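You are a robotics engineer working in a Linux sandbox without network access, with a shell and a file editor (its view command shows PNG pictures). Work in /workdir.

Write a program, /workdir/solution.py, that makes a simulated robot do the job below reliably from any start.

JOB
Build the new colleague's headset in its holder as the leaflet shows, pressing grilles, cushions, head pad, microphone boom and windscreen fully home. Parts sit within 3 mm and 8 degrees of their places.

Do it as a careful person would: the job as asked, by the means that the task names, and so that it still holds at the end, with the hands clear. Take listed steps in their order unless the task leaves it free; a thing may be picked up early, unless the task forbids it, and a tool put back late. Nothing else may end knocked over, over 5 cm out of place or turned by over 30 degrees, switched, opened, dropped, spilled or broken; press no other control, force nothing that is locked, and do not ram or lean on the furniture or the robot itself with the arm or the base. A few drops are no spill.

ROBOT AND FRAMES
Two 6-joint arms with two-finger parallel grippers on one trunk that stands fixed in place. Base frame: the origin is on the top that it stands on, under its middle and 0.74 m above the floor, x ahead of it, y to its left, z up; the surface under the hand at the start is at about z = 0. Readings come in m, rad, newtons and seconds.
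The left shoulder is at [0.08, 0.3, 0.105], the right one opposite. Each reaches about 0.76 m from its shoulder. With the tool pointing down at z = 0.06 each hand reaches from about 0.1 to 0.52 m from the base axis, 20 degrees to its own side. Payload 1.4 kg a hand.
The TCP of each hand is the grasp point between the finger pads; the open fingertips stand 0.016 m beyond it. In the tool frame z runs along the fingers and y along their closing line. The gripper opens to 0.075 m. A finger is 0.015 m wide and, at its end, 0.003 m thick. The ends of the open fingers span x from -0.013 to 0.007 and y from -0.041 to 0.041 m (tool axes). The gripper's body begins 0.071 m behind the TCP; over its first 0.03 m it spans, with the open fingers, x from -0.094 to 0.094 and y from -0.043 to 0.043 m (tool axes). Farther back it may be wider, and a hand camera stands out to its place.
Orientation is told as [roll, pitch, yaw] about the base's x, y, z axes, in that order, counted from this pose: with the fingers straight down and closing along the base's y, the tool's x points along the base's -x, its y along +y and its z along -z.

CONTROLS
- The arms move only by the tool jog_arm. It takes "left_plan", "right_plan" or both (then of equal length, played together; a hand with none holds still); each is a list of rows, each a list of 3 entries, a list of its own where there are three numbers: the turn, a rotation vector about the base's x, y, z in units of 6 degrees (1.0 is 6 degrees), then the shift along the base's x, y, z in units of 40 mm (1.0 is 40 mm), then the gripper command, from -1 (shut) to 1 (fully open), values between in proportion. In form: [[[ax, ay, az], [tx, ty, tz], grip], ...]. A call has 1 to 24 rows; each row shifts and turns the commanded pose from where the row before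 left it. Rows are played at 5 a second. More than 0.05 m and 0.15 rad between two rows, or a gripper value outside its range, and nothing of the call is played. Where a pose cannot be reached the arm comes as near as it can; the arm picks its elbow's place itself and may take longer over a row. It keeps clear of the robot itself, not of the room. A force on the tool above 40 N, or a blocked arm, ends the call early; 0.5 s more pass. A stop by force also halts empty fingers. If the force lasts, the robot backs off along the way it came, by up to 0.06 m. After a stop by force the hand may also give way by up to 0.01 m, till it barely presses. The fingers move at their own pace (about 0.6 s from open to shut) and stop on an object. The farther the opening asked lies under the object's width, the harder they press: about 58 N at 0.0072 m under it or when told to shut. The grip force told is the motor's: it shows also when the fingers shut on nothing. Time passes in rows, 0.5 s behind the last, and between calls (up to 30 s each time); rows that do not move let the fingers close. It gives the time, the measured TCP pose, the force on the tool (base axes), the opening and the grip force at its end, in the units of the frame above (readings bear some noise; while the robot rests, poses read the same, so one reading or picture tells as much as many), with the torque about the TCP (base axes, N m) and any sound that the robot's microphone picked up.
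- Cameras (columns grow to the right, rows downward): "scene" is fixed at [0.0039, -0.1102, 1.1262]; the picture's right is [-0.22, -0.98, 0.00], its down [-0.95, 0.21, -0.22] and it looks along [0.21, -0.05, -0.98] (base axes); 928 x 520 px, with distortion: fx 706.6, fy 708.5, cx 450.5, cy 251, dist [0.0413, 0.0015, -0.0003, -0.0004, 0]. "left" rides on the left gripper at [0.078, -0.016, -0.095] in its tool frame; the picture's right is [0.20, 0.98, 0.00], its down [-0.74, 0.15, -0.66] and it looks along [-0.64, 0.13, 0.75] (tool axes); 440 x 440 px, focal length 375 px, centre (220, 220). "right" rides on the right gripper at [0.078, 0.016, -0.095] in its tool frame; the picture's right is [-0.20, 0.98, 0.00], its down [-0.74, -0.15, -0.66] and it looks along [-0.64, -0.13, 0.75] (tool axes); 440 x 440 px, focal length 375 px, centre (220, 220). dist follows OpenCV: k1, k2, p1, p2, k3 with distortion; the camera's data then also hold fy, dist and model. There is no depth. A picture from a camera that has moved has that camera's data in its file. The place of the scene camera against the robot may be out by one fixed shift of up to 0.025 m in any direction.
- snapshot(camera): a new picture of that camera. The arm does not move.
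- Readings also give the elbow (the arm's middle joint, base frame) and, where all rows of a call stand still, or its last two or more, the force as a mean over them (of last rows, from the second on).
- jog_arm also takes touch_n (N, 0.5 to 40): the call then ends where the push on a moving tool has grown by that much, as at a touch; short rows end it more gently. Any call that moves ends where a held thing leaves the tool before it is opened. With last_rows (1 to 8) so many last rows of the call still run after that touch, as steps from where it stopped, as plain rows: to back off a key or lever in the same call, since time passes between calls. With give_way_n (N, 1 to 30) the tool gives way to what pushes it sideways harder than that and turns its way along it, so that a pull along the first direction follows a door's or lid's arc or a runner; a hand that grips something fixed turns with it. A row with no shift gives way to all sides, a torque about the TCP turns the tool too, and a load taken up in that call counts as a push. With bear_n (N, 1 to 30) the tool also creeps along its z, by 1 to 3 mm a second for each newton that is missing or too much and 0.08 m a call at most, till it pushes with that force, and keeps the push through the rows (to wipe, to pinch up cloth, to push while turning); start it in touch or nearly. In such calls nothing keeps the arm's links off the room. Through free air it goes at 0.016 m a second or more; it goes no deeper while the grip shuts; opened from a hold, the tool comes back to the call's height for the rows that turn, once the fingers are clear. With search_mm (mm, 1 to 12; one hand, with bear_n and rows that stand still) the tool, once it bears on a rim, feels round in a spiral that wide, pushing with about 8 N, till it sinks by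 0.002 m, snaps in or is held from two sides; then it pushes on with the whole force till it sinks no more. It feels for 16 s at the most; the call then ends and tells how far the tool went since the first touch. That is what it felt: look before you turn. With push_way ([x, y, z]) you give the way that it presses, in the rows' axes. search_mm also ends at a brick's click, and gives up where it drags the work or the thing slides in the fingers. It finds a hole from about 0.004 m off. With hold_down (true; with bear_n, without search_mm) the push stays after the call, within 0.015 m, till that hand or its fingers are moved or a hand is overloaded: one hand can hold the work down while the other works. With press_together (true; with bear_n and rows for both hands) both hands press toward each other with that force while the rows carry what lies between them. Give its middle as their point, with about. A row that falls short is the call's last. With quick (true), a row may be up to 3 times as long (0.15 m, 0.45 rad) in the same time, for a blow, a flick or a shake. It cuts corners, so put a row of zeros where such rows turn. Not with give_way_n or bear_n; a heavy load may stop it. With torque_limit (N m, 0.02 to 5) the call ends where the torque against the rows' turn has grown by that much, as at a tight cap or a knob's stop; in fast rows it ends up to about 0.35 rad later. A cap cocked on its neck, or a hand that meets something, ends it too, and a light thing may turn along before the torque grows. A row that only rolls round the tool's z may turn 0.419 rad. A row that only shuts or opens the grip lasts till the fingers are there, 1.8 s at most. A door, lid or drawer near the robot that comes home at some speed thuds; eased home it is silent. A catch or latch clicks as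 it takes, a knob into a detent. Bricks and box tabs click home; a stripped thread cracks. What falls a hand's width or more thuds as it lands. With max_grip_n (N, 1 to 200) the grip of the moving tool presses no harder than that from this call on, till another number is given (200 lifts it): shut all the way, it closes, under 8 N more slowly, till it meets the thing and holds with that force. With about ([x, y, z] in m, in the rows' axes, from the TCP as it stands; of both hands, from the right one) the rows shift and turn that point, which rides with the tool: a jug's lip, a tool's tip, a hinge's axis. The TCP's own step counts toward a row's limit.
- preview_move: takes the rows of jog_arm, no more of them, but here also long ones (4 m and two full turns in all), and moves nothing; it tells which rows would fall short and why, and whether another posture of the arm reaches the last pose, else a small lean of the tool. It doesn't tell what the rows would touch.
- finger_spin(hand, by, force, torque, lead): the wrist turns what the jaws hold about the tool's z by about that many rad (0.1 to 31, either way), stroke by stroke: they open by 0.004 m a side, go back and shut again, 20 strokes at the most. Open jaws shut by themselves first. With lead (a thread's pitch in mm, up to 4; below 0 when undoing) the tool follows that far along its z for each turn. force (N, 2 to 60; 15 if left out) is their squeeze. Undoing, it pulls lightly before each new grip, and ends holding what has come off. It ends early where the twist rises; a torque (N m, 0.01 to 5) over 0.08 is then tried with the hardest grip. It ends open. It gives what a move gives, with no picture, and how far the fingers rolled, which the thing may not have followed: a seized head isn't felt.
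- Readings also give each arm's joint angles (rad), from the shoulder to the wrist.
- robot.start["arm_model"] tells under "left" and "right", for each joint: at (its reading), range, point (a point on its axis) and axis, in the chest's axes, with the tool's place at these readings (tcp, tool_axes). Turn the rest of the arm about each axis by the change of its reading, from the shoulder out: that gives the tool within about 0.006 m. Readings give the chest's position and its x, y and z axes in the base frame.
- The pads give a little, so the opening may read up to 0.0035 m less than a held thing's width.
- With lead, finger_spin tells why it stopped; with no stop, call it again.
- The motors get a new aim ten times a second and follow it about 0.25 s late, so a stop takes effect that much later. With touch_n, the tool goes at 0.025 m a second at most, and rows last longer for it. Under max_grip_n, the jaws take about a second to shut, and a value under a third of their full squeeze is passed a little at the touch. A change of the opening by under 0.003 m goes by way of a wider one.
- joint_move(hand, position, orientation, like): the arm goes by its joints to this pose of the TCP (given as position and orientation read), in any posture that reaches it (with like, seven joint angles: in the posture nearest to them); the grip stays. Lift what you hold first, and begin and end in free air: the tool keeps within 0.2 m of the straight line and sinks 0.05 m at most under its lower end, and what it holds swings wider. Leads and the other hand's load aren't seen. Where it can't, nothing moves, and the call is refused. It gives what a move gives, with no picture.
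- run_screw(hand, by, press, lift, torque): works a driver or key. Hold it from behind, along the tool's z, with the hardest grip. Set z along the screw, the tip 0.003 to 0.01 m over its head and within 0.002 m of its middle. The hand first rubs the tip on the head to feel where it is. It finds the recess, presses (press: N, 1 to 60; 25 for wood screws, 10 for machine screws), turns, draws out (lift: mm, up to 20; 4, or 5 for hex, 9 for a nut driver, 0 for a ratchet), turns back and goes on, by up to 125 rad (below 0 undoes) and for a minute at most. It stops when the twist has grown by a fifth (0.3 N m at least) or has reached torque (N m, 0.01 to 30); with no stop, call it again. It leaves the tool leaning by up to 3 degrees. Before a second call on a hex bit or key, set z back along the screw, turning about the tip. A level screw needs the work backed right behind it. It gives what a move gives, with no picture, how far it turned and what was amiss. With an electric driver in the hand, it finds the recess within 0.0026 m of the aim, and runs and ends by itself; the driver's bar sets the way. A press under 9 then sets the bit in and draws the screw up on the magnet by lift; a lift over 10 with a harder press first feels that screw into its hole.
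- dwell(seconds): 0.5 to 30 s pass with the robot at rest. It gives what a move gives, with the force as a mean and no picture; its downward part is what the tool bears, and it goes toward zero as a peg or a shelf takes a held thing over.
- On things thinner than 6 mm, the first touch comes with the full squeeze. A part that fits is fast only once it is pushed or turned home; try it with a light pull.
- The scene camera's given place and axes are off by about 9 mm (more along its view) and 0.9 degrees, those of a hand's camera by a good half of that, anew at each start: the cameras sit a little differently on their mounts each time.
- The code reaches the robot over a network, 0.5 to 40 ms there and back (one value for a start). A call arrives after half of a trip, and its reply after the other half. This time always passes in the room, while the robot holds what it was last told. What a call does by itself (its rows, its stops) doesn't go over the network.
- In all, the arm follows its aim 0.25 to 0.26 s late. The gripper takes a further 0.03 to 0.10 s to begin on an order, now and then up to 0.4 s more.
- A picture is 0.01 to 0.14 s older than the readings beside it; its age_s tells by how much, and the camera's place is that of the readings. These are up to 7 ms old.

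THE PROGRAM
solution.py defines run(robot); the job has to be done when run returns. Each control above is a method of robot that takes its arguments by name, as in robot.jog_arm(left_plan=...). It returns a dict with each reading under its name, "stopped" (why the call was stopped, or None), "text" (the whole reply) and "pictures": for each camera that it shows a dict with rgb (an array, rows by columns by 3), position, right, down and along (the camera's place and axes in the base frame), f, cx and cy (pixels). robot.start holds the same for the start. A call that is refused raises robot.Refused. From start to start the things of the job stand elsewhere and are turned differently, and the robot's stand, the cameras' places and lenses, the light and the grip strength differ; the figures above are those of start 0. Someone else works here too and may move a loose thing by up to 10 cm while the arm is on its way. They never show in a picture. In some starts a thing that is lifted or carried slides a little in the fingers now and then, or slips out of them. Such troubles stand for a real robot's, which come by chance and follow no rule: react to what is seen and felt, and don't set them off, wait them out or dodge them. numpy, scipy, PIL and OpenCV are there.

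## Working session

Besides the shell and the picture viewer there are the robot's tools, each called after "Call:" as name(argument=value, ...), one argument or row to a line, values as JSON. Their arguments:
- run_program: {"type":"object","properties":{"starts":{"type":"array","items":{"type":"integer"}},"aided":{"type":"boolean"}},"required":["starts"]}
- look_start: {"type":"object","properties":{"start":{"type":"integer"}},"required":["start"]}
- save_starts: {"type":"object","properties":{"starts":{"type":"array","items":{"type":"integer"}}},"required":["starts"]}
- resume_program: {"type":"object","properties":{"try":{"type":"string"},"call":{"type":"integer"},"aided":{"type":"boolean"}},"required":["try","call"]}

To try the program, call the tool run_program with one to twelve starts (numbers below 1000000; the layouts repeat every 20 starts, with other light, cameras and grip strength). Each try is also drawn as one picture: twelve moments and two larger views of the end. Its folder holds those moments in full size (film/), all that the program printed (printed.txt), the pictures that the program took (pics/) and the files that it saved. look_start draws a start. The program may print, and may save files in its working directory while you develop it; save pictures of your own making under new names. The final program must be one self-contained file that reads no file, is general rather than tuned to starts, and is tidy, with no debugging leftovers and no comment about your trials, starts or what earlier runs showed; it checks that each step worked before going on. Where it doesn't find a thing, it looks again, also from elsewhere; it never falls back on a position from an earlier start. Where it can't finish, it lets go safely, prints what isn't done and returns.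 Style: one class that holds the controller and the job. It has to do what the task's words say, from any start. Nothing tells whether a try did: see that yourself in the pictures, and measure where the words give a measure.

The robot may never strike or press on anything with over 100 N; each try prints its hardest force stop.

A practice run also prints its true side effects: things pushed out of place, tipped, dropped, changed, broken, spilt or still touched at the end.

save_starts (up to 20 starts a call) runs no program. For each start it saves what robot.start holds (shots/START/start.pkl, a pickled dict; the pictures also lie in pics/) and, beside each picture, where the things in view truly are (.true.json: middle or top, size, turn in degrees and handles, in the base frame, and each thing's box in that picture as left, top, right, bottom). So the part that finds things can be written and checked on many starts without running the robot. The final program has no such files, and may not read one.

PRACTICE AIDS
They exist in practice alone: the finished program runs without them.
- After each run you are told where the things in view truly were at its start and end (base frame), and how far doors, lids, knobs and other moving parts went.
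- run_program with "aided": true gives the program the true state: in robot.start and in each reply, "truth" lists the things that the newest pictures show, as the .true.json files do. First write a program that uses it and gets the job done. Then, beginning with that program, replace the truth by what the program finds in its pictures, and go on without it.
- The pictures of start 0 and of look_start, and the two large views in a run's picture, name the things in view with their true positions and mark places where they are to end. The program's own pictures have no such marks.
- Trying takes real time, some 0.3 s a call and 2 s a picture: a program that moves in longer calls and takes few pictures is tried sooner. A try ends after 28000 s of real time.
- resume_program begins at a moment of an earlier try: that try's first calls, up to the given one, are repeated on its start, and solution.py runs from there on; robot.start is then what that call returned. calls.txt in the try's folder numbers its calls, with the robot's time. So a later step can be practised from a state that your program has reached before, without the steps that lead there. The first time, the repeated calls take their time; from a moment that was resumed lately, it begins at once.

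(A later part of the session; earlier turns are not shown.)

Call:
run_program(
  starts=[0,14],
)

```text
start 0: the program ran to its end; ended at 74 s after 34 calls; force stops 0; side effects: none; picture: runs/013_start0/film.png
truly, at the start (base frame, m): radio board middle [0.294, 0.209, 0.006], turned 70.0 degrees; headset battery middle [0.373, -0.406, 0.006], turned 91.0 degrees; speaker middle [0.373, 0.339, 0.006], turned 99.0 degrees; speaker middle [0.272, -0.261, 0.006], turned 34.0 degrees; speaker grille middle [0.101, 0.068, 0.005], turned 65.0 degrees; ear cushion middle [0.139, 0.199, 0.013], turned -45.0 degrees; speaker grille middle [0.243, -0.574, 0.005], turned -105.0 degrees; ear cushion middle [0.135, -0.112, 0.013], turned -117.0 degrees; head pad middle [0.168, -0.237, 0.012], turned -25.0 degrees; microphone boom middle [0.302, 0.12, 0.006], turned 36.0 degrees; foam windscreen middle [0.467, -0.447, 0.011], turned 38.0 degrees; headset frame middle [0.334, -0.1, 0.041], turned -90.0 degrees; leaflet middle [0.567, -0.124, 0.133], turned -88.0 degrees
truly, at the end (base frame, m): headset battery middle [0.373, -0.406, 0.006], turned 91.0 degrees; speaker middle [0.373, 0.339, 0.006], turned 99.0 degrees; speaker middle [0.272, -0.261, 0.006], turned 34.0 degrees; speaker grille middle [0.101, 0.068, 0.005], turned 65.0 degrees; ear cushion middle [0.139, 0.199, 0.013], turned -45.0 degrees; speaker grille middle [0.243, -0.574, 0.005], turned -105.0 degrees; ear cushion middle [0.135, -0.112, 0.013], turned -117.0 degrees; head pad middle [0.168, -0.237, 0.012], turned -25.0 degrees; foam windscreen middle [0.467, -0.447, 0.011], turned 38.0 degrees; headset frame middle [0.334, -0.1, 0.041], turned -90.0 degrees; leaflet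 middle [0.567, -0.124, 0.133], turned -88.0 degrees
holder [ 0.336 -0.103 -0.   ] -0.5263283296985986 leaflet (array([ 0.197, -0.023]), np.float64(2.5530337841551085))
[-19   9  13  19 -17 -17   0  -4  -1  -6 -39   0   4   0   1   1   1   0  -5   1   8  -3  -9   2]
[  5   2  11  -1   2  22   0   0  -2   3 -18  -1   1   0   0   0   0   0   6   1   1   0   6   3]
cushion 0.129 -0.113 0.97!; board 0.295 0.206 1.00; battery 0.368 -0.410 1.00; speaker 0.375 0.335 1.00; grille 0.101 0.067 1.00; cushion 0.142 0.202 1.00; boom 0.172 -0.460 1.00; boom 0.303 0.117 1.00; windscreen 0.375 0.336 1.00; windscreen 0.459 -0.449 1.00; boom 0.127 -0.567 0.84; speaker 0.458 -0.450 0.83; board 0.460 -0.452 0.75; boom 0.136 -0.406 0.72; windscreen 0.270 -0.272 0.71; grille 0.064 0.220 0.56; speaker 0.271 -0.271 0.50; cushion 0.060 0.220 0.42; cushion 0.140 -0.432 0.42; boom 0.475 -0.242 0.46!
cpu 6

start 14: the program ran to its end; ended at 78 s after 33 calls; force stops 0; side effects: none; picture: runs/013_start14/film.png
truly, at the start (base frame, m): radio board middle [0.117, 0.016, 0.006], turned 38.0 degrees; headset battery middle [0.176, -0.152, 0.006], turned -87.0 degrees; speaker middle [0.088, -0.053, 0.006], turned 51.0 degrees; speaker middle [0.686, -0.154, 0.006], turned -3.0 degrees; speaker grille middle [0.233, 0.213, 0.005], turned 12.0 degrees; ear cushion middle [0.164, 0.133, 0.013], turned 56.0 degrees; speaker grille middle [0.425, -0.243, 0.005], turned 60.0 degrees; ear cushion middle [0.482, -0.155, 0.013], turned 180.0 degrees; head pad middle [0.134, -0.124, 0.012], turned -148.0 degrees; microphone boom middle [0.058, 0.132, 0.006], turned 56.0 degrees; foam windscreen middle [0.536, -0.381, 0.011], turned 82.0 degrees; headset frame middle [0.307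, -0.046, 0.041], turned -45.0 degrees; leaflet middle [0.536, 0.066, 0.133], turned -47.0 degrees
truly, at the end (base frame, m): radio board middle [0.117, 0.016, 0.006], turned 38.0 degrees; headset battery middle [0.176, -0.152, 0.006], turned -87.0 degrees; speaker middle [0.088, -0.053, 0.006], turned 51.0 degrees; speaker middle [0.686, -0.154, 0.006], turned -3.0 degrees; speaker grille middle [0.233, 0.213, 0.005], turned 12.0 degrees; ear cushion middle [0.164, 0.133, 0.013], turned 56.0 degrees; speaker grille middle [0.425, -0.243, 0.005], turned 60.0 degrees; ear cushion middle [0.482, -0.155, 0.013], turned 180.0 degrees; head pad middle [0.134, -0.124, 0.012], turned -148.0 degrees; microphone boom middle [0.058, 0.132, 0.006], turned 56.0 degrees; foam windscreen middle [0.536, -0.381, 0.011], turned 82.0 degrees; headset frame middle [0.307, -0.046, 0.041], turned -45.0 degrees; leaflet middle [0.525, 0.059, 0.133], turned -44.0 degrees
holder [ 0.314 -0.05  -0.   ] 44.50993842153797 leaflet (array([ 0.185, -0.087]), np.float64(1.6740045062155373))
[  7   5  -8 -24  13  30   0  -1  -3 -24 -10   1  -1  -1   1   1   1   0   5   0   2  11  -2  -1]
[  7  12  -9  -3  31 -33   0  -3   0  -1 -21  -1   0   0   0   0   1  -1  -5  -4   1  -2  -6   2]
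cushion 0.482 -0.158 0.85!; windscreen 0.530 -0.381 0.83!; battery 0.179 -0.157 0.85!; pad 0.136 -0.129 0.55!; cushion 0.821 -0.131 0.92; board 0.120 0.018 0.84; cushion 0.787 -0.097 0.84; boom 0.117 0.053 0.83; boom 0.080 0.118 0.76; cushion 0.072 0.152 0.75; grille 0.428 -0.250 0.69; windscreen 0.688 -0.172 0.69; board 0.262 0.492 0.61; boom -0.049 -0.048 0.61; speaker 0.686 -0.170 0.61; boom 0.088 -0.079 0.58; board 0.156 -0.528 0.53; grille 0.238 0.199 0.53; grille 0.684 -0.088 0.49; speaker 0.168 0.264 0.43; grille 0.701 -0.055 0.42; windscreen 0.256 0.468 0.40; board 0.120 0.013 0.62!; cushion 0.169 0.129 0.59!
cpu 7
```

```bash
cd /workdir; ls; wc -l src/*; cat mk.sh; cat solution.py
```

```text
__pycache__
ba0.py
dev.py
devrun.py
devview.py
explib.py
finger.pkl
fitfinger.py
fitholder.py
fitparts.py
headset.py
holder.pkl
kin.py
mk.sh
parts.pkl
pics
poses0.pkl
rectv.py
runs
shots
solution.py
src
start0
t.py
tools.py
v
vis.py
  118 src/1_geometry.py
  224 src/2_shapes.py
  216 src/3_pictures.py
  277 src/4_control.py
  146 src/5_seeing.py
    4 src/9_run.py
  985 total
cat src/[0-9]*.py > headset.py
import sys; sys.path.insert(0,'/workdir')
from devrun import *
from headset import *
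def job(b):
    b.get_bearings(); H=b.holder(); print('holder',carry(H,[(.057,0,0)])[0],heading(H)/DEG,'leaflet',None if b.leaflet is None else (b.leaflet[:2,3],heading(b.leaflet)/DEG))
    b.calibrate(b.arms[b.builder is b.arms[0]])
    for a in b.arms: print((b.x[a.first:a.first+24]*1000).round().astype(int))
    print('; '.join('%s %.3f %.3f %.2f%s'%(p.kind.name.split()[-1],*p.pose[:2,3],p.score,'!' if p.sure else '') for p in b.loose))
def run(robot): go(robot,job)
```

```bash
cd /workdir; cat src/1_geometry.py src/2_shapes.py
```

```text
"""Builds the headset in its holder, step by step as the leaflet shows."""
from types import SimpleNamespace as Record

import cv2
import numpy as np
from scipy.sparse.csgraph import dijkstra
from scipy.spatial.transform import Rotation

MM = 1e-3
DEG = np.pi / 180
UP = np.array([0.0, 0.0, 1.0])
DOWN = np.diag([-1.0, 1.0, -1.0, 1.0])


# ---------------------------------------------------------------- poses (4 x 4, also stacked)

def pose(p=(0, 0, 0), R=np.eye(3)):
    p = np.asarray(p, float)
    T = np.zeros(np.broadcast_shapes(p.shape[:-1], R.shape[:-2]) + (4, 4))
    T[..., :3, :3], T[..., :3, 3], T[..., 3, 3] = R, p, 1
    return T


def turn(vector):
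    vector = np.array(vector, float)
    return Rotation.from_rotvec(vector.reshape(-1, 3)).as_matrix().reshape(vector.shape + (3,))


def spun(axis, angles):
    return pose(R=turn(np.multiply.outer(angles, np.eye(3)[axis])))


def flat(x, y, yaw=0.0, z=0.0):
    return pose(np.stack(np.broadcast_arrays(x, y, z), -1)) @ spun(2, yaw)


def heading(T):
    return np.arctan2(T[..., 1, 0], T[..., 0, 0])


def inverse(T):
    R = np.swapaxes(T[..., :3, :3], -1, -2)
    return pose(-(R @ T[..., :3, 3:])[..., 0], R)


def carry(T, points):
    return np.asarray(points, float) @ np.swapaxes(T[..., :3, :3], -1, -2) + T[..., None, :3, 3]


def shifted(T, way):
    return pose(T[..., :3, 3] + way, T[..., :3, :3])


def nudge(T, step):
    """T shifted by step[:3] and turned about its own origin by step[3:], in the outer axes."""
    return pose(T[..., :3, 3] + step[..., :3], turn(step[..., 3:]) @ T[..., :3, :3])


def step_between(A, B):
    R = B[..., :3, :3] @ np.swapaxes(A[..., :3, :3], -1, -2)
    vector = Rotation.from_matrix(R.reshape(-1, 3, 3)).as_rotvec().reshape(R.shape[:-1])
    return np.concatenate([B[..., :3, 3] - A[..., :3, 3], vector], -1)


def distance(A, B):
    return np.linalg.norm(A[..., :3, 3] - B[..., :3, 3], axis=-1)


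def spread(shift, angle):
    """The covariance of a nudge with these deviations along and about the three axes."""
    return np.diag(np.square(np.r_[np.broadcast_to(shift, 3), np.broadcast_to(angle, 3)]))


# ---------------------------------------------------------------- kinematics

JOINTS = [0, 1, 3, 4, 5, 6]
SHOULDER_OFFSET, WRIST_OFFSET, WRIST = 0.02, 0.0739, (-0.0441, 0.0, -0.1663)


def arm_model(given, chest):
    axis = np.array(given["axis"])[JOINTS]
    return Record(at=np.array(given["at"])[JOINTS], limits=np.array(given["range"])[JOINTS],
                  point=np.array(given["point"])[JOINTS] + chest, axis=axis / np.linalg.norm(axis, axis=1)[:, None],
                  tool=pose(np.add(given["tcp"], chest), Rotation.from_matrix(given["tool_axes"]).as_matrix().T))


def forward(model, q):
    """The tool's pose, a point on each joint's axis and the Jacobian at these joint angles."""
    R, t, points, axes = np.eye(3), np.zeros(np.shape(q)[:-1] + (3,)), [], []
    for point, axis, angle in zip(model.point, model.axis, np.moveaxis(q - model.at, -1, 0)):
        K = np.cross(np.eye(3), axis)
        points.append(R @ point + t)
        R = R @ (np.eye(3) + np.multiply.outer(np.sin(angle), K) + np.multiply.outer(1 - np.cos(angle), K @ K))
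        axes.append(R @ axis)
        t = points[-1] - R @ point
    tool, points, axes = pose(t, R) @ model.tool, np.stack(points, -2), np.stack(axes, -2)
    jacobian = np.concatenate([np.cross(axes, tool[..., None, :3, 3] - points), axes], -1)
    return Record(tool=tool, points=points, axes=axes, jacobian=np.swapaxes(jacobian, -1, -2))


def backward(model, T, offsets=0.0):
    """Joint readings for tool poses, and how far they stay from the joints' limits (below 0: out of reach)."""
    upper, fore = np.diff(model.point[1:4], axis=0)
    crook = model.at[1] + model.at[2] - np.arctan2(np.hypot(*fore[:2]), fore[2])
    upper, fore = np.linalg.norm(upper), np.linalg.norm(fore)
    mirror = np.diag([1, np.sign(model.axis[0, 2]), 1, 1])
    T = mirror @ shifted(T, -np.r_[model.point[0, :2], model.point[1, 2]]) @ mirror
    x, y, z = np.moveaxis(carry(T, [WRIST])[..., 0, :], -1, 0)
    yaw = np.arctan2(y, x)
    R = spun(2, -yaw) @ T
    pitch = np.arctan2(R[..., 0, 2], R[..., 2, 2]) % (2 * np.pi)
    r, z = np.hypot(x, y) - SHOULDER_OFFSET - WRIST_OFFSET * np.sin(pitch), z - WRIST_OFFSET * np.cos(pitch)
    bend = np.arccos(np.clip((r * r + z * z - upper ** 2 - fore ** 2) / (2 * upper * fore), -1, 1))
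    shoulder = np.arctan2(r, z) - np.arctan2(fore * np.sin(bend), upper + fore * np.cos(bend))
    q = np.stack([yaw, shoulder, bend + crook, pitch - shoulder - bend - crook,
                  np.arccos(np.clip(R[..., 1, 2], -1, 1)), np.arctan2(R[..., 1, 0], R[..., 1, 1])], -1) - offsets
    room = np.minimum(q - model.limits[:, 0], model.limits[:, 1] - q).min(-1)
    return q, np.minimum(room, (bend - 0.2) / 2)


# ---------------------------------------------------------------- shapes (given in mm)

# A tone is the mix of log red, green and blue that is higher inside a piece than around it.
TONES = {"dark": (-.4, -.4, -.4), "light": (.4, .4, .4), "warm": (2, 0, -2), "green": (-1, 2, -1),
         "blue": (-1.5, 0, 1.5), "red": (1.5, -1.5, 0), "orange": (1, 0, -1), "any": (0, 0, 0)}


def piece(points, tone, layer, facing=None):
    """A convex piece. Pieces of one layer merge, a higher layer hides a lower one. With facing
    (a direction and a cosine) it shows only from that side."""
    return Record(points=np.asarray(points, float) * MM, tone=tone, layer=layer, facing=facing)


def placed(shape, T, lift=0):
    return [Record(points=carry(T, p.points), tone=p.tone, layer=p.layer + lift,
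                   facing=p.facing and (T[:3, :3] @ p.facing[0], p.facing[1])) for p in shape]


def box(xs, ys, zs):
    return np.array([(x, y, z) for x in xs for y in ys for z in zs], float)


def rounded_box(xs, ys, zs, radius):
    sides = box(*[(-1, 1)] * 3)
    ways = box(*[(0, 1)] * 3)[1:]
    return np.vstack([box(xs, ys, zs) + sides * radius * (way / np.linalg.norm(way) - 1) for way in ways])


def lathe(profile, centre=(0, 0, 0), axis=2, sides=48):
    """The rings (radius, height) of a round body."""
    a = np.arange(sides) * 2 * np.pi / sides
    rings = [np.c_[r * np.cos(a), r * np.sin(a), np.full(sides, h)] for r, h in profile]
    return np.roll(np.vstack(rings), axis - 2, axis=1) + centre


def ring(radius, z=0, centre=(0, 0, 0), count=12):
    return lathe([(radius, z)], centre, sides=count)


def finger_shape(opening):
    tip = [(6, .1, 16), (-6, .1, 16), (6.2, 2.9, 16), (-6, 2, 16)]
    mid = [(7.2, 0, -11), (6.4, 7.6, -11), (-28.5, .7, -11), (-28.5, 3, -11)]
    top = [(10, 1, -38), (6.9, 18.5, -38), (-52.5, 2.7, -38), (-52.5, 10, -38)]
    root = [(14, 0, -52), (14, 21, -52), (-90, 0, -52), (-90, 10, -52)]
    return [piece((np.array(points) + (0, opening / 2 / MM, 0)) * (1, side, 1), tone, 1)
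            for side in (-1, 1) for points, tone in ((tip + mid, "dark"), (mid + top, "dark"), (top + root, None))]


# The holder's frame has its origin on the table midway between the cups; x points to the band's top.
CUP = 50
BAND = np.array([(35.6, 58.3), (53.6, 68.8), (77.5, 76.9), (103, 79.9), (117.4, 77.6), (131.8, 70.2),
                 (143.5, 57.8), (150.1, 42.9), (151.8, 28.9)])
BAND = np.r_[BAND, BAND[::-1] * (1, -1)]


def holder_shape():
    shape = [piece(np.r_[box((-36, 167.3), (-98.1, 98.1), (1.4, 28.5)), box((-34.5, 165.8), (-99.6, 99.6), (1.4, 28.5)),
                         box((-34.5, 165.8), (-98.1, 98.1), (30,))], "warm", 1),
             piece(box((-46.6, -25), (CUP - 7.5, CUP + 7.5), (31.1, 43.5)), "dark", 2),
             piece(lathe([(3, -46.6)], (0, CUP, 37), axis=0, sides=24), "light", 3, ((-1, 0, 0), 0.2))]
    for a, b in zip(BAND, BAND[1:]):
        across = (b - a)[::-1] * (1, -1) * 2.3 / np.linalg.norm(b - a)
        shape.append(piece([(*(p + k * across), z) for p in (a, b) for k in (-1, 1) for z in (30, 50.7)], "dark", 2))
    return shape


def cup_shape(side, depth):
    """A cup; depth counts the parts in it, which hide more and more of it."""
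    shape = [piece(lathe([(28.8, 30), (28.8, 44.3)]), "dark", 2), piece(lathe([(25.5, 44), (25.5, 50)]), "dark", 2)]
    if depth < 3:
        shape += [piece(lathe([(25.5, 50)]), "light", 3), piece(lathe([(22.3, 50)]), "dark", 4)]
        for T in spun(2, np.arange(45, 360, 90) * DEG):
            shape += [piece(carry(T, box((18.4, 22.6), (-2.6, 2.6), (50,))), "light", 7),
                      piece(carry(T, box((15.9, 18.4), (-2.6, 2.6), (46,))), "light", 6)]
    if depth < 2:
        x, y = (8.4, 12.4) if side > 0 else (6.9, 12.9)
        for k in (-1, 1):
            shape += [piece(box((k * x, k * (x + 3)), (-8, 8), (36.9,)), "light", 5, ((.3 * k, 0, .95), 0.8)),
                      piece(box((-5, 5), (k * y, k * (y + 3)), (36.9,)), "light", 5, ((0, .5 * k, .87), 0.8))]
        shape.append(piece(ring(3, 34.2, count=16), "green" if side > 0 else "blue", 5, (UP, 0.7)))
    return placed(shape, pose((0, side * CUP * MM, 0)))


def grille_shape():
    holes = np.vstack([ring(4.71 * k, 0, count=max(6 * k, 1)) for k in range(4)])
    return [piece(lathe([(25.6, 0), (25.5, 8.5), (23.7, 10)]), "any", 1)] + [
        piece(ring(1.24, 10, hole, 10), "dark", 2, (UP, 0.2)) for hole in holes]


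def line(xs, y, z):
    return box(np.linspace(*xs, 6), np.atleast_1d(y), (z,))


HOLDER_MARKS = [("pale", box((60, 90, 120), (-35, 0, 35), (30,))),
                ("dark", np.r_[ring(22, 46, (0, CUP, 0), 8), ring(22, 46, (0, -CUP, 0), 8)]),
                ("thing", line((-25, 155), (-90, 90), 30)), ("pale", box((-25, -10, 5, 20), (-8, 8), (30,))),
                ("near dark", np.c_[BAND, np.full(len(BAND), 42)]),
                ("not thing", np.r_[line((-25, 155), (-125, 125), 0), box((-65,), (-80, -40, 0, 80), (0,))])]

# The leaflet's frame has its origin at the middle of its lower edge; x points behind it.
LEAFLET_FACE = spun(1, 30 * DEG)
LEAFLET_SHAPE = [piece(carry(LEAFLET_FACE, box((0, 2), (-210, 210), (0, 305))), "any", 1)]
LEAFLET_MARKS = [(colour, carry(LEAFLET_FACE, box((0,), ys, zs))) for colour, ys, zs in (
    ("pale", np.linspace(-150, 150, 6), (20, 45, 100, 200)), ("pale", (-195,), (15, 40, 70, 110, 170, 240)),
    ("pale", (195,), (15, 40, 70, 110, 170, 240)), ("not pale", (-228, 228), (10, 30, 60, 100, 150)))]
LEAFLET_MARKS.append(("table", box((-18,), (-200, -175, -150, -125, 125, 150, 175, 200), (0,))))


def part_kind(name, size, shape, marks, pinch, width, yaws=(0,), spins=(0,), lying=False):
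    """A kind of part. Its frame lies at the middle of its foot, or on its axis (x) where it lies on its side.
    marks: the colours that give it away; pinch: where the fingers' ends take it; width: how wide it is there;
    yaws: the turns that look different; spins: the turns about its axis that change nothing."""
    size = np.array(size) * MM
    return Record(name=name, size=size, shape=shape, marks=marks, pinch=np.array(pinch) * MM, width=width * MM,
                  yaws=np.radians(yaws), spins=spun(0 if lying else 2, np.radians(spins)), lying=lying,
                  round=size[0] == size[1], rest=size[2] / 2 * lying, middle=pose((0, 0, size[2] / 2 * (not lying))))


ANY_TURN, HALF_TURN, ANY_ROLL = range(0, 360, 10), (0, 180), range(-50, 51, 10)
BOARD = part_kind(
    "radio board", (24, 16, 11),
    [piece(box((-12, 12), (-8, 8), (0, 1.7)), "green", 1), piece(box((-7.5, 7.5), (-6, 6), (1.7, 11)), "green", 1),
     piece(box((-7.5, 7.5), (-6, 6), (11,)), "light", 2)],
    [("green", ring(4, 8)), ("table", ring(24))], (-2, 0, 8.5), 12, range(0, 180, 20), HALF_TURN)
BATTERY = part_kind(
    "battery", (25, 13, 11), [piece(rounded_box((-12.5, 12.5), (-6.5, 6.5), (0, 11), 1.5), "blue", 1)],
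    [("blue", ring(4, 7)), ("table", ring(24))], (-2, 0, 8.5), 13, range(0, 180, 20), HALF_TURN)
SPEAKER = part_kind(
    "speaker", (36, 36, 11),
    [piece(lathe([(18, .9), (18, 9.3), (17.5, 11)]), "any", 1), piece(ring(15.6, 11.2, count=48), "orange", 2)],
    [("orange", np.r_[ring(6, 11), ring(12, 11)]), ("not orange", ring(20, 11)), ("table", ring(31))],
    (0, 0, 8.5), 36, spins=ANY_TURN)
GRILLE = part_kind(
    "grille", (51, 51, 10), grille_shape(),
    [("grey", ring(20, 10)), ("table", ring(37)), ("thing", ring(8, 10)), ("not orange", ring(8, 10))],
    (0, 0, 7), 51, range(0, 60, 15), ANY_TURN)
CUSHION = part_kind(
    "cushion", (58, 58, 26), [piece(lathe([(28.7, 0), (29, 4), (29, 18), (28.3, 22), (25.7, 25), (22, 26)]), "dark", 1)],
    [("dark", ring(22, 20)), ("table", ring(47)), ("not dark", ring(36))], (0, 0, 11), 58, spins=ANY_TURN)
PAD = part_kind(
    "head pad", (52, 23, 24),
    [piece(box((-25.2, 25.2), (-.5, 11.5), (21.5, 24)), "any", 2), piece(box((-25.2, 25.2), (8.4, 11.5), (1, 24)), "any", 2),
     piece(rounded_box((-26, 26), (-11.5, 2.6), (0, 23.6), 3.6), "red", 2)],
    [("red", line((-20, 20), -6, 22)), ("not red", line((-20, 20), 6, 24)), ("thing", line((-20, 20), 6, 24)),
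     ("table", np.r_[line((-24, 24), (-30, 30), 0), box((-42, 42), (-8, 8), (0,))])], (0, 0, 12), 23, ANY_TURN)
BOOM = part_kind(
    "microphone boom", (129, 12, 12),
    [piece(lathe([(1.7, 50.4), (1.7, 61), (0.6, 64.5)], axis=0, sides=16), "any", 1),
     piece(lathe([(3.6, 22.3), (6, 26.6), (6, 50.4)], axis=0, sides=24), "dark", 2),
     piece(lathe([(2.6, -41), (2.6, 22.3)], axis=0, sides=16), "any", 1),
     piece(lathe([(4.1, -64.5), (5.5, -62), (5.5, -44.2), (3.1, -41)], axis=0, sides=24), "any", 2)],
    [("dark", line((29, 47), 0, 0)), ("table", line((-60, 50), (-17, 17), -3)), ("near thing", line((-60, 10), 0, 0)),
     ("not dark", line((-60, -44), 0, 2)), ("table", box((-78, 76), (-4, 4), (-3,)))],
    (34, 0, 0), 12, range(0, 360, 5), ANY_ROLL, lying=True)
WINDSCREEN = part_kind(
    "windscreen", (30, 23, 23),
    [piece(lathe([(3.2, -15), (6.8, -13), (9.4, -10), (10.8, -6), (11.2, -1), (10.8, 5), (10.5, 10), (8.8, 14.2)],
                 axis=0, sides=32), "orange", 1),
     piece(lathe([(6, 14.2)], axis=0, sides=24), "dark", 2, ((1, 0, 0), 0.25))],
    [("orange", ring(6, 2)), ("not orange", ring(20)), ("table", ring(29, -8))],
    (0, 0, -2), 22.5, range(0, 360, 30), ANY_ROLL, lying=True)
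KINDS = (BOARD, BATTERY, SPEAKER, GRILLE, CUSHION, PAD, BOOM, WINDSCREEN)


def step(kind, x, y, z, yaw=0, way=-UP, stroke=0, force=0):
    """A part's seat in the holder's frame, the way and length (mm) of its insertion and the force (N) that seats it."""
    return Record(kind=kind, seat=flat(x * MM, y * MM, yaw * DEG, z * MM), way=np.array(way, float),
                  stroke=stroke * MM, force=force)


STEPS = [step(BOARD, 0, CUP, 34, 90, stroke=3), step(BATTERY, 0, -CUP, 34, 90, stroke=3),
         *[step(SPEAKER, 0, y, 46, stroke=4) for y in (CUP, -CUP)],
         *[step(GRILLE, 0, y, 50, stroke=7, force=20) for y in (CUP, -CUP)],
         *[step(CUSHION, 0, y, 44.3, stroke=16, force=20) for y in (CUP, -CUP)],
         step(PAD, 146.3, 0, 30, -90, stroke=21, force=20),
         step(BOOM, -97, CUP, 37, way=(1, 0, 0), stroke=14, force=20),
         step(WINDSCREEN, -151, CUP, 37, way=(1, 0, 0), stroke=25, force=12)]


# ---------------------------------------------------------------- room taken by things

def solid(T, size, rounding=0.0):
    """A box around T whose upright edges are rounded."""
    return Record(back=inverse(T), half=np.array(size) / 2 - (rounding, rounding, 0), rounding=rounding)


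def part_solid(kind, T):
    return solid(T @ kind.middle, kind.size, kind.size[0] / 2 * kind.round)


def gaps(solids, points):
    """The distance of each point from the nearest solid."""
    least = np.full(points.shape[:-1], 1.0)
    for s in solids:
        x, y, z = np.moveaxis(abs(points @ s.back[:3, :3].T + s.back[:3, 3]) - s.half, -1, 0)
        side = np.hypot(np.maximum(x, 0), np.maximum(y, 0)) + np.minimum(np.maximum(x, y), 0) - s.rounding
        least = np.minimum(least, np.hypot(np.maximum(side, 0), np.maximum(z, 0)) + np.minimum(np.maximum(side, z), 0))
    return least


def hand_balls(side, opening):
    """Balls (x, y, z, radius) in the tool's frame: those of the fingers, and those of the rest of the hand."""
    finger = np.array([(4.5, 1.5, 14.5, 1.5), (-4.5, 1.5, 14.5, 1.5), (4, 2.7, 3, 2.8), (-6, 2, 3, 2), (-15, 1.5, 3, 1.5),
                       (3, 3.8, -11, 3.8), (-12, 3, -11, 3), (-26, 1.7, -11, 1.7), (2, 6.5, -26, 6.5), (-18, 4, -26, 4.5),
                       (-37, 4, -26, 3), (0, 10, -45, 10), (-28, 8, -45, 8), (-54, 6, -45, 6)]) * MM + (0, opening / 2, 0, 0)
    body = [(x, y, -78, 22) for x in (-78, -44, -10) for y in (-24, 24)]
    body += [(78, 16 * side, -95, 27), (35, 8 * side, -112, 14), (-44, 0, -120, 40), (-44, 0, -165, 40)]
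    return np.r_[finger, finger * (1, -1, 1, 1)], np.array(body) * MM


def link_balls(points):
    """Balls along an arm's links, from the foot to the wrist, given the points on its joints' axes."""
    centres = [points[..., a, :] * (1 - t) + points[..., a + 1, :] * t
               for a, ts in ((0, (-0.7, 0)), (1, (0, 0.2, 0.4, 0.6, 0.8)), (2, (0, 0.25, 0.5, 0.75)), (3, (0, 1))) for t in ts]
    return np.stack(centres, -2), np.array([42, 48, 52, 35, 35, 35, 40, 50, 45, 42, 42, 45, 42]) * MM


def part_balls(kind):
    radius = kind.size[1:].min() / 2
    spans = [np.linspace(-1, 1, int(np.ceil(half / radius))) * (half - radius) for half in kind.size / 2]
    centres = carry(kind.middle, box(*spans))
    return np.c_[centres, np.full(len(centres), radius)]
```

```bash
cd /workdir; cat src/3_pictures.py
```

```text
# ---------------------------------------------------------------- pictures

def view_of(picture):
    axes = Rotation.from_matrix(np.c_[picture["right"], picture["down"], picture["along"]]).as_matrix()
    rgb = picture["rgb"].astype(np.float32)
    return Record(rgb=rgb, f=np.array([picture["f"], picture.get("fy", picture["f"])]),
                  centre=np.array([picture["cx"], picture["cy"]]) - 0.5, k=picture.get("dist", [0])[0],
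                  camera=pose(picture["position"], axes), hidden=np.zeros(rgb.shape[:2], bool), colours=None)


def pixels(view, points):
    """Pixels of points given in the camera's frame."""
    u = points[..., :2] / np.maximum(points[..., 2:], 0.01)
    return u * (1 + view.k * np.minimum((u * u).sum(-1, keepdims=True), 1)) * view.f + view.centre


def grown(mask, by):
    return cv2.dilate(mask.astype(np.uint8), np.ones((2 * by + 1,) * 2, np.uint8)) > 0


def paint(view, shape, T):
    """Per pixel the highest layer of a shape that stands at T in the camera's frame."""
    image = np.zeros(view.hidden.shape, np.uint8)
    for p in sorted(shape, key=lambda p: p.layer):
        seen = carry(T, p.points)
        if seen[:, 2].max() > 0.01:
            uv = np.clip(pixels(view, seen), -3000, 3000)
            cv2.fillConvexPoly(image, cv2.convexHull(np.int32(np.round(uv * 16))), int(p.layer), shift=4)
    return image


def colours(view):
    """Masks of the colours in a picture, judged against the bluish table around each pixel."""
    if view.colours is None:
        r, g, b = np.log(cv2.GaussianBlur(view.rgb, (0, 0), 0.7) + 6).transpose(2, 0, 1)
        mix = np.dstack([r - b, g - (r + b) / 2, (r + g + b) / 3])
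        some = mix[::4, ::4][mix[::4, ::4, 2] >= min(3.9, mix[::4, ::4, 2].max())]
        table = np.median(some[some[:, 0] <= np.percentile(some[:, 0], 15)], 0)
        small = cv2.resize(mix - table, None, fx=0.25, fy=0.25, interpolation=cv2.INTER_AREA).astype(np.float32)
        around = np.zeros_like(small)
        for tolerance in (0.12, 0.07, 0.07, 0.07):
            weight = (abs(small - around) < (tolerance, 0.07, 0.7)).all(2).astype(np.float32)
            near, far = ([cv2.GaussianBlur(v, (0, 0), blur) for v in (small * weight[..., None], weight)] for blur in (4, 15))
            around = (near[0] + 0.05 * far[0]) / (near[1] + 0.05 * far[1] + 1e-5)[..., None]
        warm, green, light = (mix - table - cv2.resize(around, mix.shape[1::-1])).transpose(2, 0, 1)
        masks = {"table": (abs(warm) < 0.11) & (abs(green) < 0.08) & (light > -0.7),
                 "green": green > 0.15, "blue": warm < -0.2, "dark": light < -0.4,
                 "orange": (warm > 0.65) & (green > -0.12 - 0.1 * warm), "red": (warm > 0.5) & (green < -0.12 - 0.1 * warm),
                 "grey": (warm > 0.11) & (warm < 0.55) & (abs(green) < 0.12) & (abs(light + 0.1) < 0.5),
                 "pale": (warm > 0.15) & (warm < 0.75) & (abs(green) < 0.12) & (light > -0.55)}
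        masks["thing"] = ~masks["table"]
        view.colours = {**masks, **{"not " + k: ~v for k, v in masks.items()},
                        **{"near " + k: grown(masks[k], 1) for k in ("dark", "thing")}}
    return view.colours


def shows(view, colour, points):
    """For points in the base frame: 1 where the picture has this colour, 0 where not, NaN where it can't tell."""
    seen = (points - view.camera[:3, 3]) @ view.camera[:3, :3]
    uv = np.round(pixels(view, seen)).astype(int)
    u, v = np.moveaxis(np.clip(uv, 0, np.array(view.hidden.shape[::-1]) - 1), -1, 0)
    blind = (u != uv[..., 0]) | (v != uv[..., 1]) | (seen[..., 2] < 0.03) | view.hidden[v, u]
    return np.where(blind, np.nan, colours(view)[colour][v, u])


def match(view, marks, places, least, unseen=0.5):
    """How well a picture shows marks at places (rows of x, y, z, yaw); what falls under least gets 0."""
    score, live = np.ones(len(places)), np.arange(len(places))
    for colour, points in marks:
        x, y, z, yaw = places[live].T[..., None]
        c, s, (px, py, pz) = np.cos(yaw), np.sin(yaw), points.T * MM
        seen = shows(view, colour, np.stack([x + c * px - s * py, y + s * px + c * py, z + pz], -1))
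        share = np.nan_to_num(seen, nan=unseen).mean(1)
        score[live] *= np.nan_to_num(seen, nan=0.85).mean(1) ** 2 if colour == "table" else share
        live = live[score[live] >= least]
    return score * (score >= least)


def peaks(places, score, radius):
    """The separate best places, each as the mean of the nearly as good ones around it, with its score."""
    places, score, found = places[score > 0], score[score > 0], []
    while len(score):
        best = score.argmax()
        off = places - places[best]
        off[:, 3] = (off[:, 3] + np.pi) % (2 * np.pi) - np.pi
        near = np.hypot(*off[:, :2].T) < radius
        x, y, z, yaw = places[best] + off[near & (score > 0.9 * score[best]) & (abs(off[:, 3]) < 0.4)].mean(0)
        found.append((flat(x, y, yaw, z), score[best]))
        places, score = places[~near], score[~near]
    return found


def spot(view, marks, cells, yaws, least, z=0.0):
    """The poses where a picture shows these marks. The first mark is looked for over the given cells."""
    colour, points = marks[0]
    key = points.mean(0) * MM
    cells = cells[shows(view, "thing" if len(yaws) == 1 else colour, cells + (z + key[2]) * UP + (
        points[0] * MM - key) * (len(yaws) == 1)) == 1]
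    places = (cells[:, None] - carry(spun(2, yaws), [key * (1, 1, 0)])[:, 0] + z * UP).reshape(-1, 3)
    places = np.c_[places, np.tile(yaws, len(cells))]
    return peaks(places, match(view, marks, places, least), 0.035)


def spot_parts(view, kind, cells, least):
    long = kind.size[0] > 2 * kind.size[1]
    if long:
        cells = cells[np.nansum(shows(view, "table", cells[:, None] + ring(32, count=4) * MM), 1) >= 2]
    return spot(view, kind.marks, cells, kind.yaws if long else np.zeros(1), least, kind.rest)


# ---------------------------------------------------------------- fitting outlines

def outline(view, shape, T):
    """Visible points on the outlines of a shape at T in the camera's frame, with their outward normals."""
    eye = inverse(T)[:3, 3]
    shape = [p for p in shape if p.facing is None or
             np.dot(p.facing[0], eye - p.points[0]) > p.facing[1] * np.linalg.norm(eye - p.points[0])]
    found = [np.zeros((0, 9))]
    for p in shape:
        seen = carry(T, p.points)
        if p.tone is None or seen[:, 2].min() < 0.015:
            continue
        uv = pixels(view, seen)
        a = cv2.convexHull(uv.astype(np.float32), returnPoints=False).ravel()
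        b = np.roll(a, -1)
        run = uv[b] - uv[a]
        length = np.hypot(*run.T) + 1e-9
        ends = np.cumsum(length)
        s = np.arange(1.5, min(ends[-1], 4000), 3)
        k = np.searchsorted(ends, s)
        t = 1 - (ends[k] - s) / length[k]
        t = (t * seen[a[k], 2] / (t * seen[a[k], 2] + (1 - t) * seen[b[k], 2]))[:, None]
        found.append(np.c_[p.points[a[k]] * (1 - t) + p.points[b[k]] * t, run[k, ::-1] * (1, -1) / length[k, None],
                           np.tile((*TONES[p.tone], p.layer), (len(k), 1))])
    found = np.vstack(found)
    uv = pixels(view, carry(T, found[:, :3]))
    inside = ((uv > 4) & (uv < np.array(view.hidden.shape[::-1]) - 5)).all(1)
    found, uv, layers = found[inside], uv[inside], paint(view, shape, T)
    inner, outer = (tuple(np.int32(np.round(uv + side * found[:, 3:5])).T[::-1]) for side in (-1, 2))
    found = found[(layers[inner] <= found[:, 8]) & (layers[outer] < found[:, 8]) & ~view.hidden[inner]]
    return Record(points=found[:, :3], normal=found[:, 3:5], tone=found[:, 5:8])


def nearest_edges(view, uv, edge, width):
    """For each outline point the offset along its normal to the likeliest edge in the picture, and its worth."""
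    reach = int(np.clip(2.5 * width, 3, 30))
    s = np.arange(-2 * reach - 5, 2 * reach + 6) / 2
    across = (uv[:, None] + s[None, :, None] * edge.normal[:, None]).astype(np.float32)
    along = (edge.normal[:, None, ::-1] * (1, -1)).astype(np.float32)
    colour = sum(cv2.remap(view.rgb, across + k * along, None, cv2.INTER_LINEAR, borderMode=cv2.BORDER_REPLICATE)
                 for k in (-1, 0, 1)) / 3
    tone = np.einsum("nsc,nc->ns", np.log(colour + 10), edge.tone)
    gate = np.where(edge.tone.any(1)[:, None], np.clip((tone[:, :-10] - tone[:, 10:]) / 0.2, 0, 1), 0.7)
    level = (colour[:, :-10] + colour[:, 10:]).mean(2) / 2 + 25
    slope, s = np.linalg.norm(colour[:, 6:-4] - colour[:, 4:-6], axis=2) / level, s[6:-6]
    left, mid, right = slope[:, :-2], slope[:, 1:-1], slope[:, 2:]
    worth = (mid >= left) * (mid > right) * gate[:, 1:-1] * mid ** 2 / (mid ** 2 + 0.12 ** 2)
    best = (worth * np.sqrt(mid) * np.exp(-0.5 * (s / width) ** 2)).argmax(1)
    left, mid, right, worth = (v[np.arange(len(best)), best] for v in (left, mid, right, worth))
    return s[best] + np.clip(0.25 * (right - left) / np.maximum(2 * mid - left - right, 1e-6), -.5, .5), worth


def fit(view, shape, guess, prior, start, widths):
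    """Fits a shape's outline to a picture, in the camera's frame. prior is the covariance of a nudge of guess,
    widths are the rounds' search widths in pixels. Gives the pose, what the picture tells of it and the
    share of the outline that lies on edges."""
    T, stiffness = start, np.linalg.inv(prior)
    for width in widths:
        edge = outline(view, shape, T)
        if len(edge.points) < 12:
            return Record(pose=T, information=np.zeros((6, 6)), support=0.0, count=0, surprise=0.0)
        lever = edge.points @ T[:3, :3].T
        seen = lever + T[:3, 3]
        across = edge.normal * view.f / seen[:, 2:]
        pull = np.c_[across, -(across * seen[:, :2]).sum(1) / seen[:, 2]]
        J = np.c_[pull, np.cross(lever, pull)]
        offset, worth = nearest_edges(view, pixels(view, seen), edge, width)
        away, step = step_between(guess, T), np.zeros(6)
        for scale in (width, 0.7 * width, 0.5 * width):
            weight = worth / (1 + ((offset - J @ step) / scale) ** 2) ** 2 / (2 + width ** 2)
            information = J.T @ (J * weight[:, None])
            step = np.linalg.solve(information + stiffness, J.T @ (weight * offset) - stiffness @ away)
        T = nudge(T, step)
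    hit = worth * np.exp(-0.5 * ((offset - J @ step) / 0.8) ** 2)
    return Record(pose=T, information=information, support=hit.mean(), count=len(hit),
                  surprise=(away + step) @ stiffness @ (away + step))


def best_fit(view, shape, guess, prior, starts, first_width):
    """The best fit from several starting poses."""
    widths = np.geomspace(max(first_width, 2), 1.3, 3 + int(first_width / 3))
    found = max((fit(view, shape, guess, prior, start, widths) for start in starts), key=lambda f: f.support)
    return fit(view, shape, guess, prior, found.pose, (1.2, 1.2))


def free_fit(view, shape, T, doubt, first_width):
    """Fits a shape near T in the base frame, where the covariance doubt is given too."""
    back = inverse(view.camera)
    axes = np.kron(np.eye(2), back[:3, :3])
    return best_fit(view, shape, back @ T, axes @ doubt @ axes.T, [back @ T], first_width)


def laid_flat(view, T, height):
    """A pose in the camera's frame as the level pose at this height that looks the same."""
    T, eye = view.camera @ T, view.camera[:3, 3]
    return flat(*(eye + (T[:3, 3] - eye) * (height - eye[2]) / (T[2, 3] - eye[2]))[:2], heading(T), height)


def fit_part(view, kind, T):
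    """Fits a part that was spotted at T, whichever way it is turned."""
    width = 0.004 * view.f[0] / distance(view.camera, T)
    turns = [0] if kind.size[0] > 2 * kind.size[1] else kind.yaws
    return max((free_fit(view, kind.shape, T @ spun(2, yaw), spread((0.006, 0.006, 0.004), (0.03, 0.03, 0.3)), width)
                for yaw in turns), key=lambda f: f.support)
```

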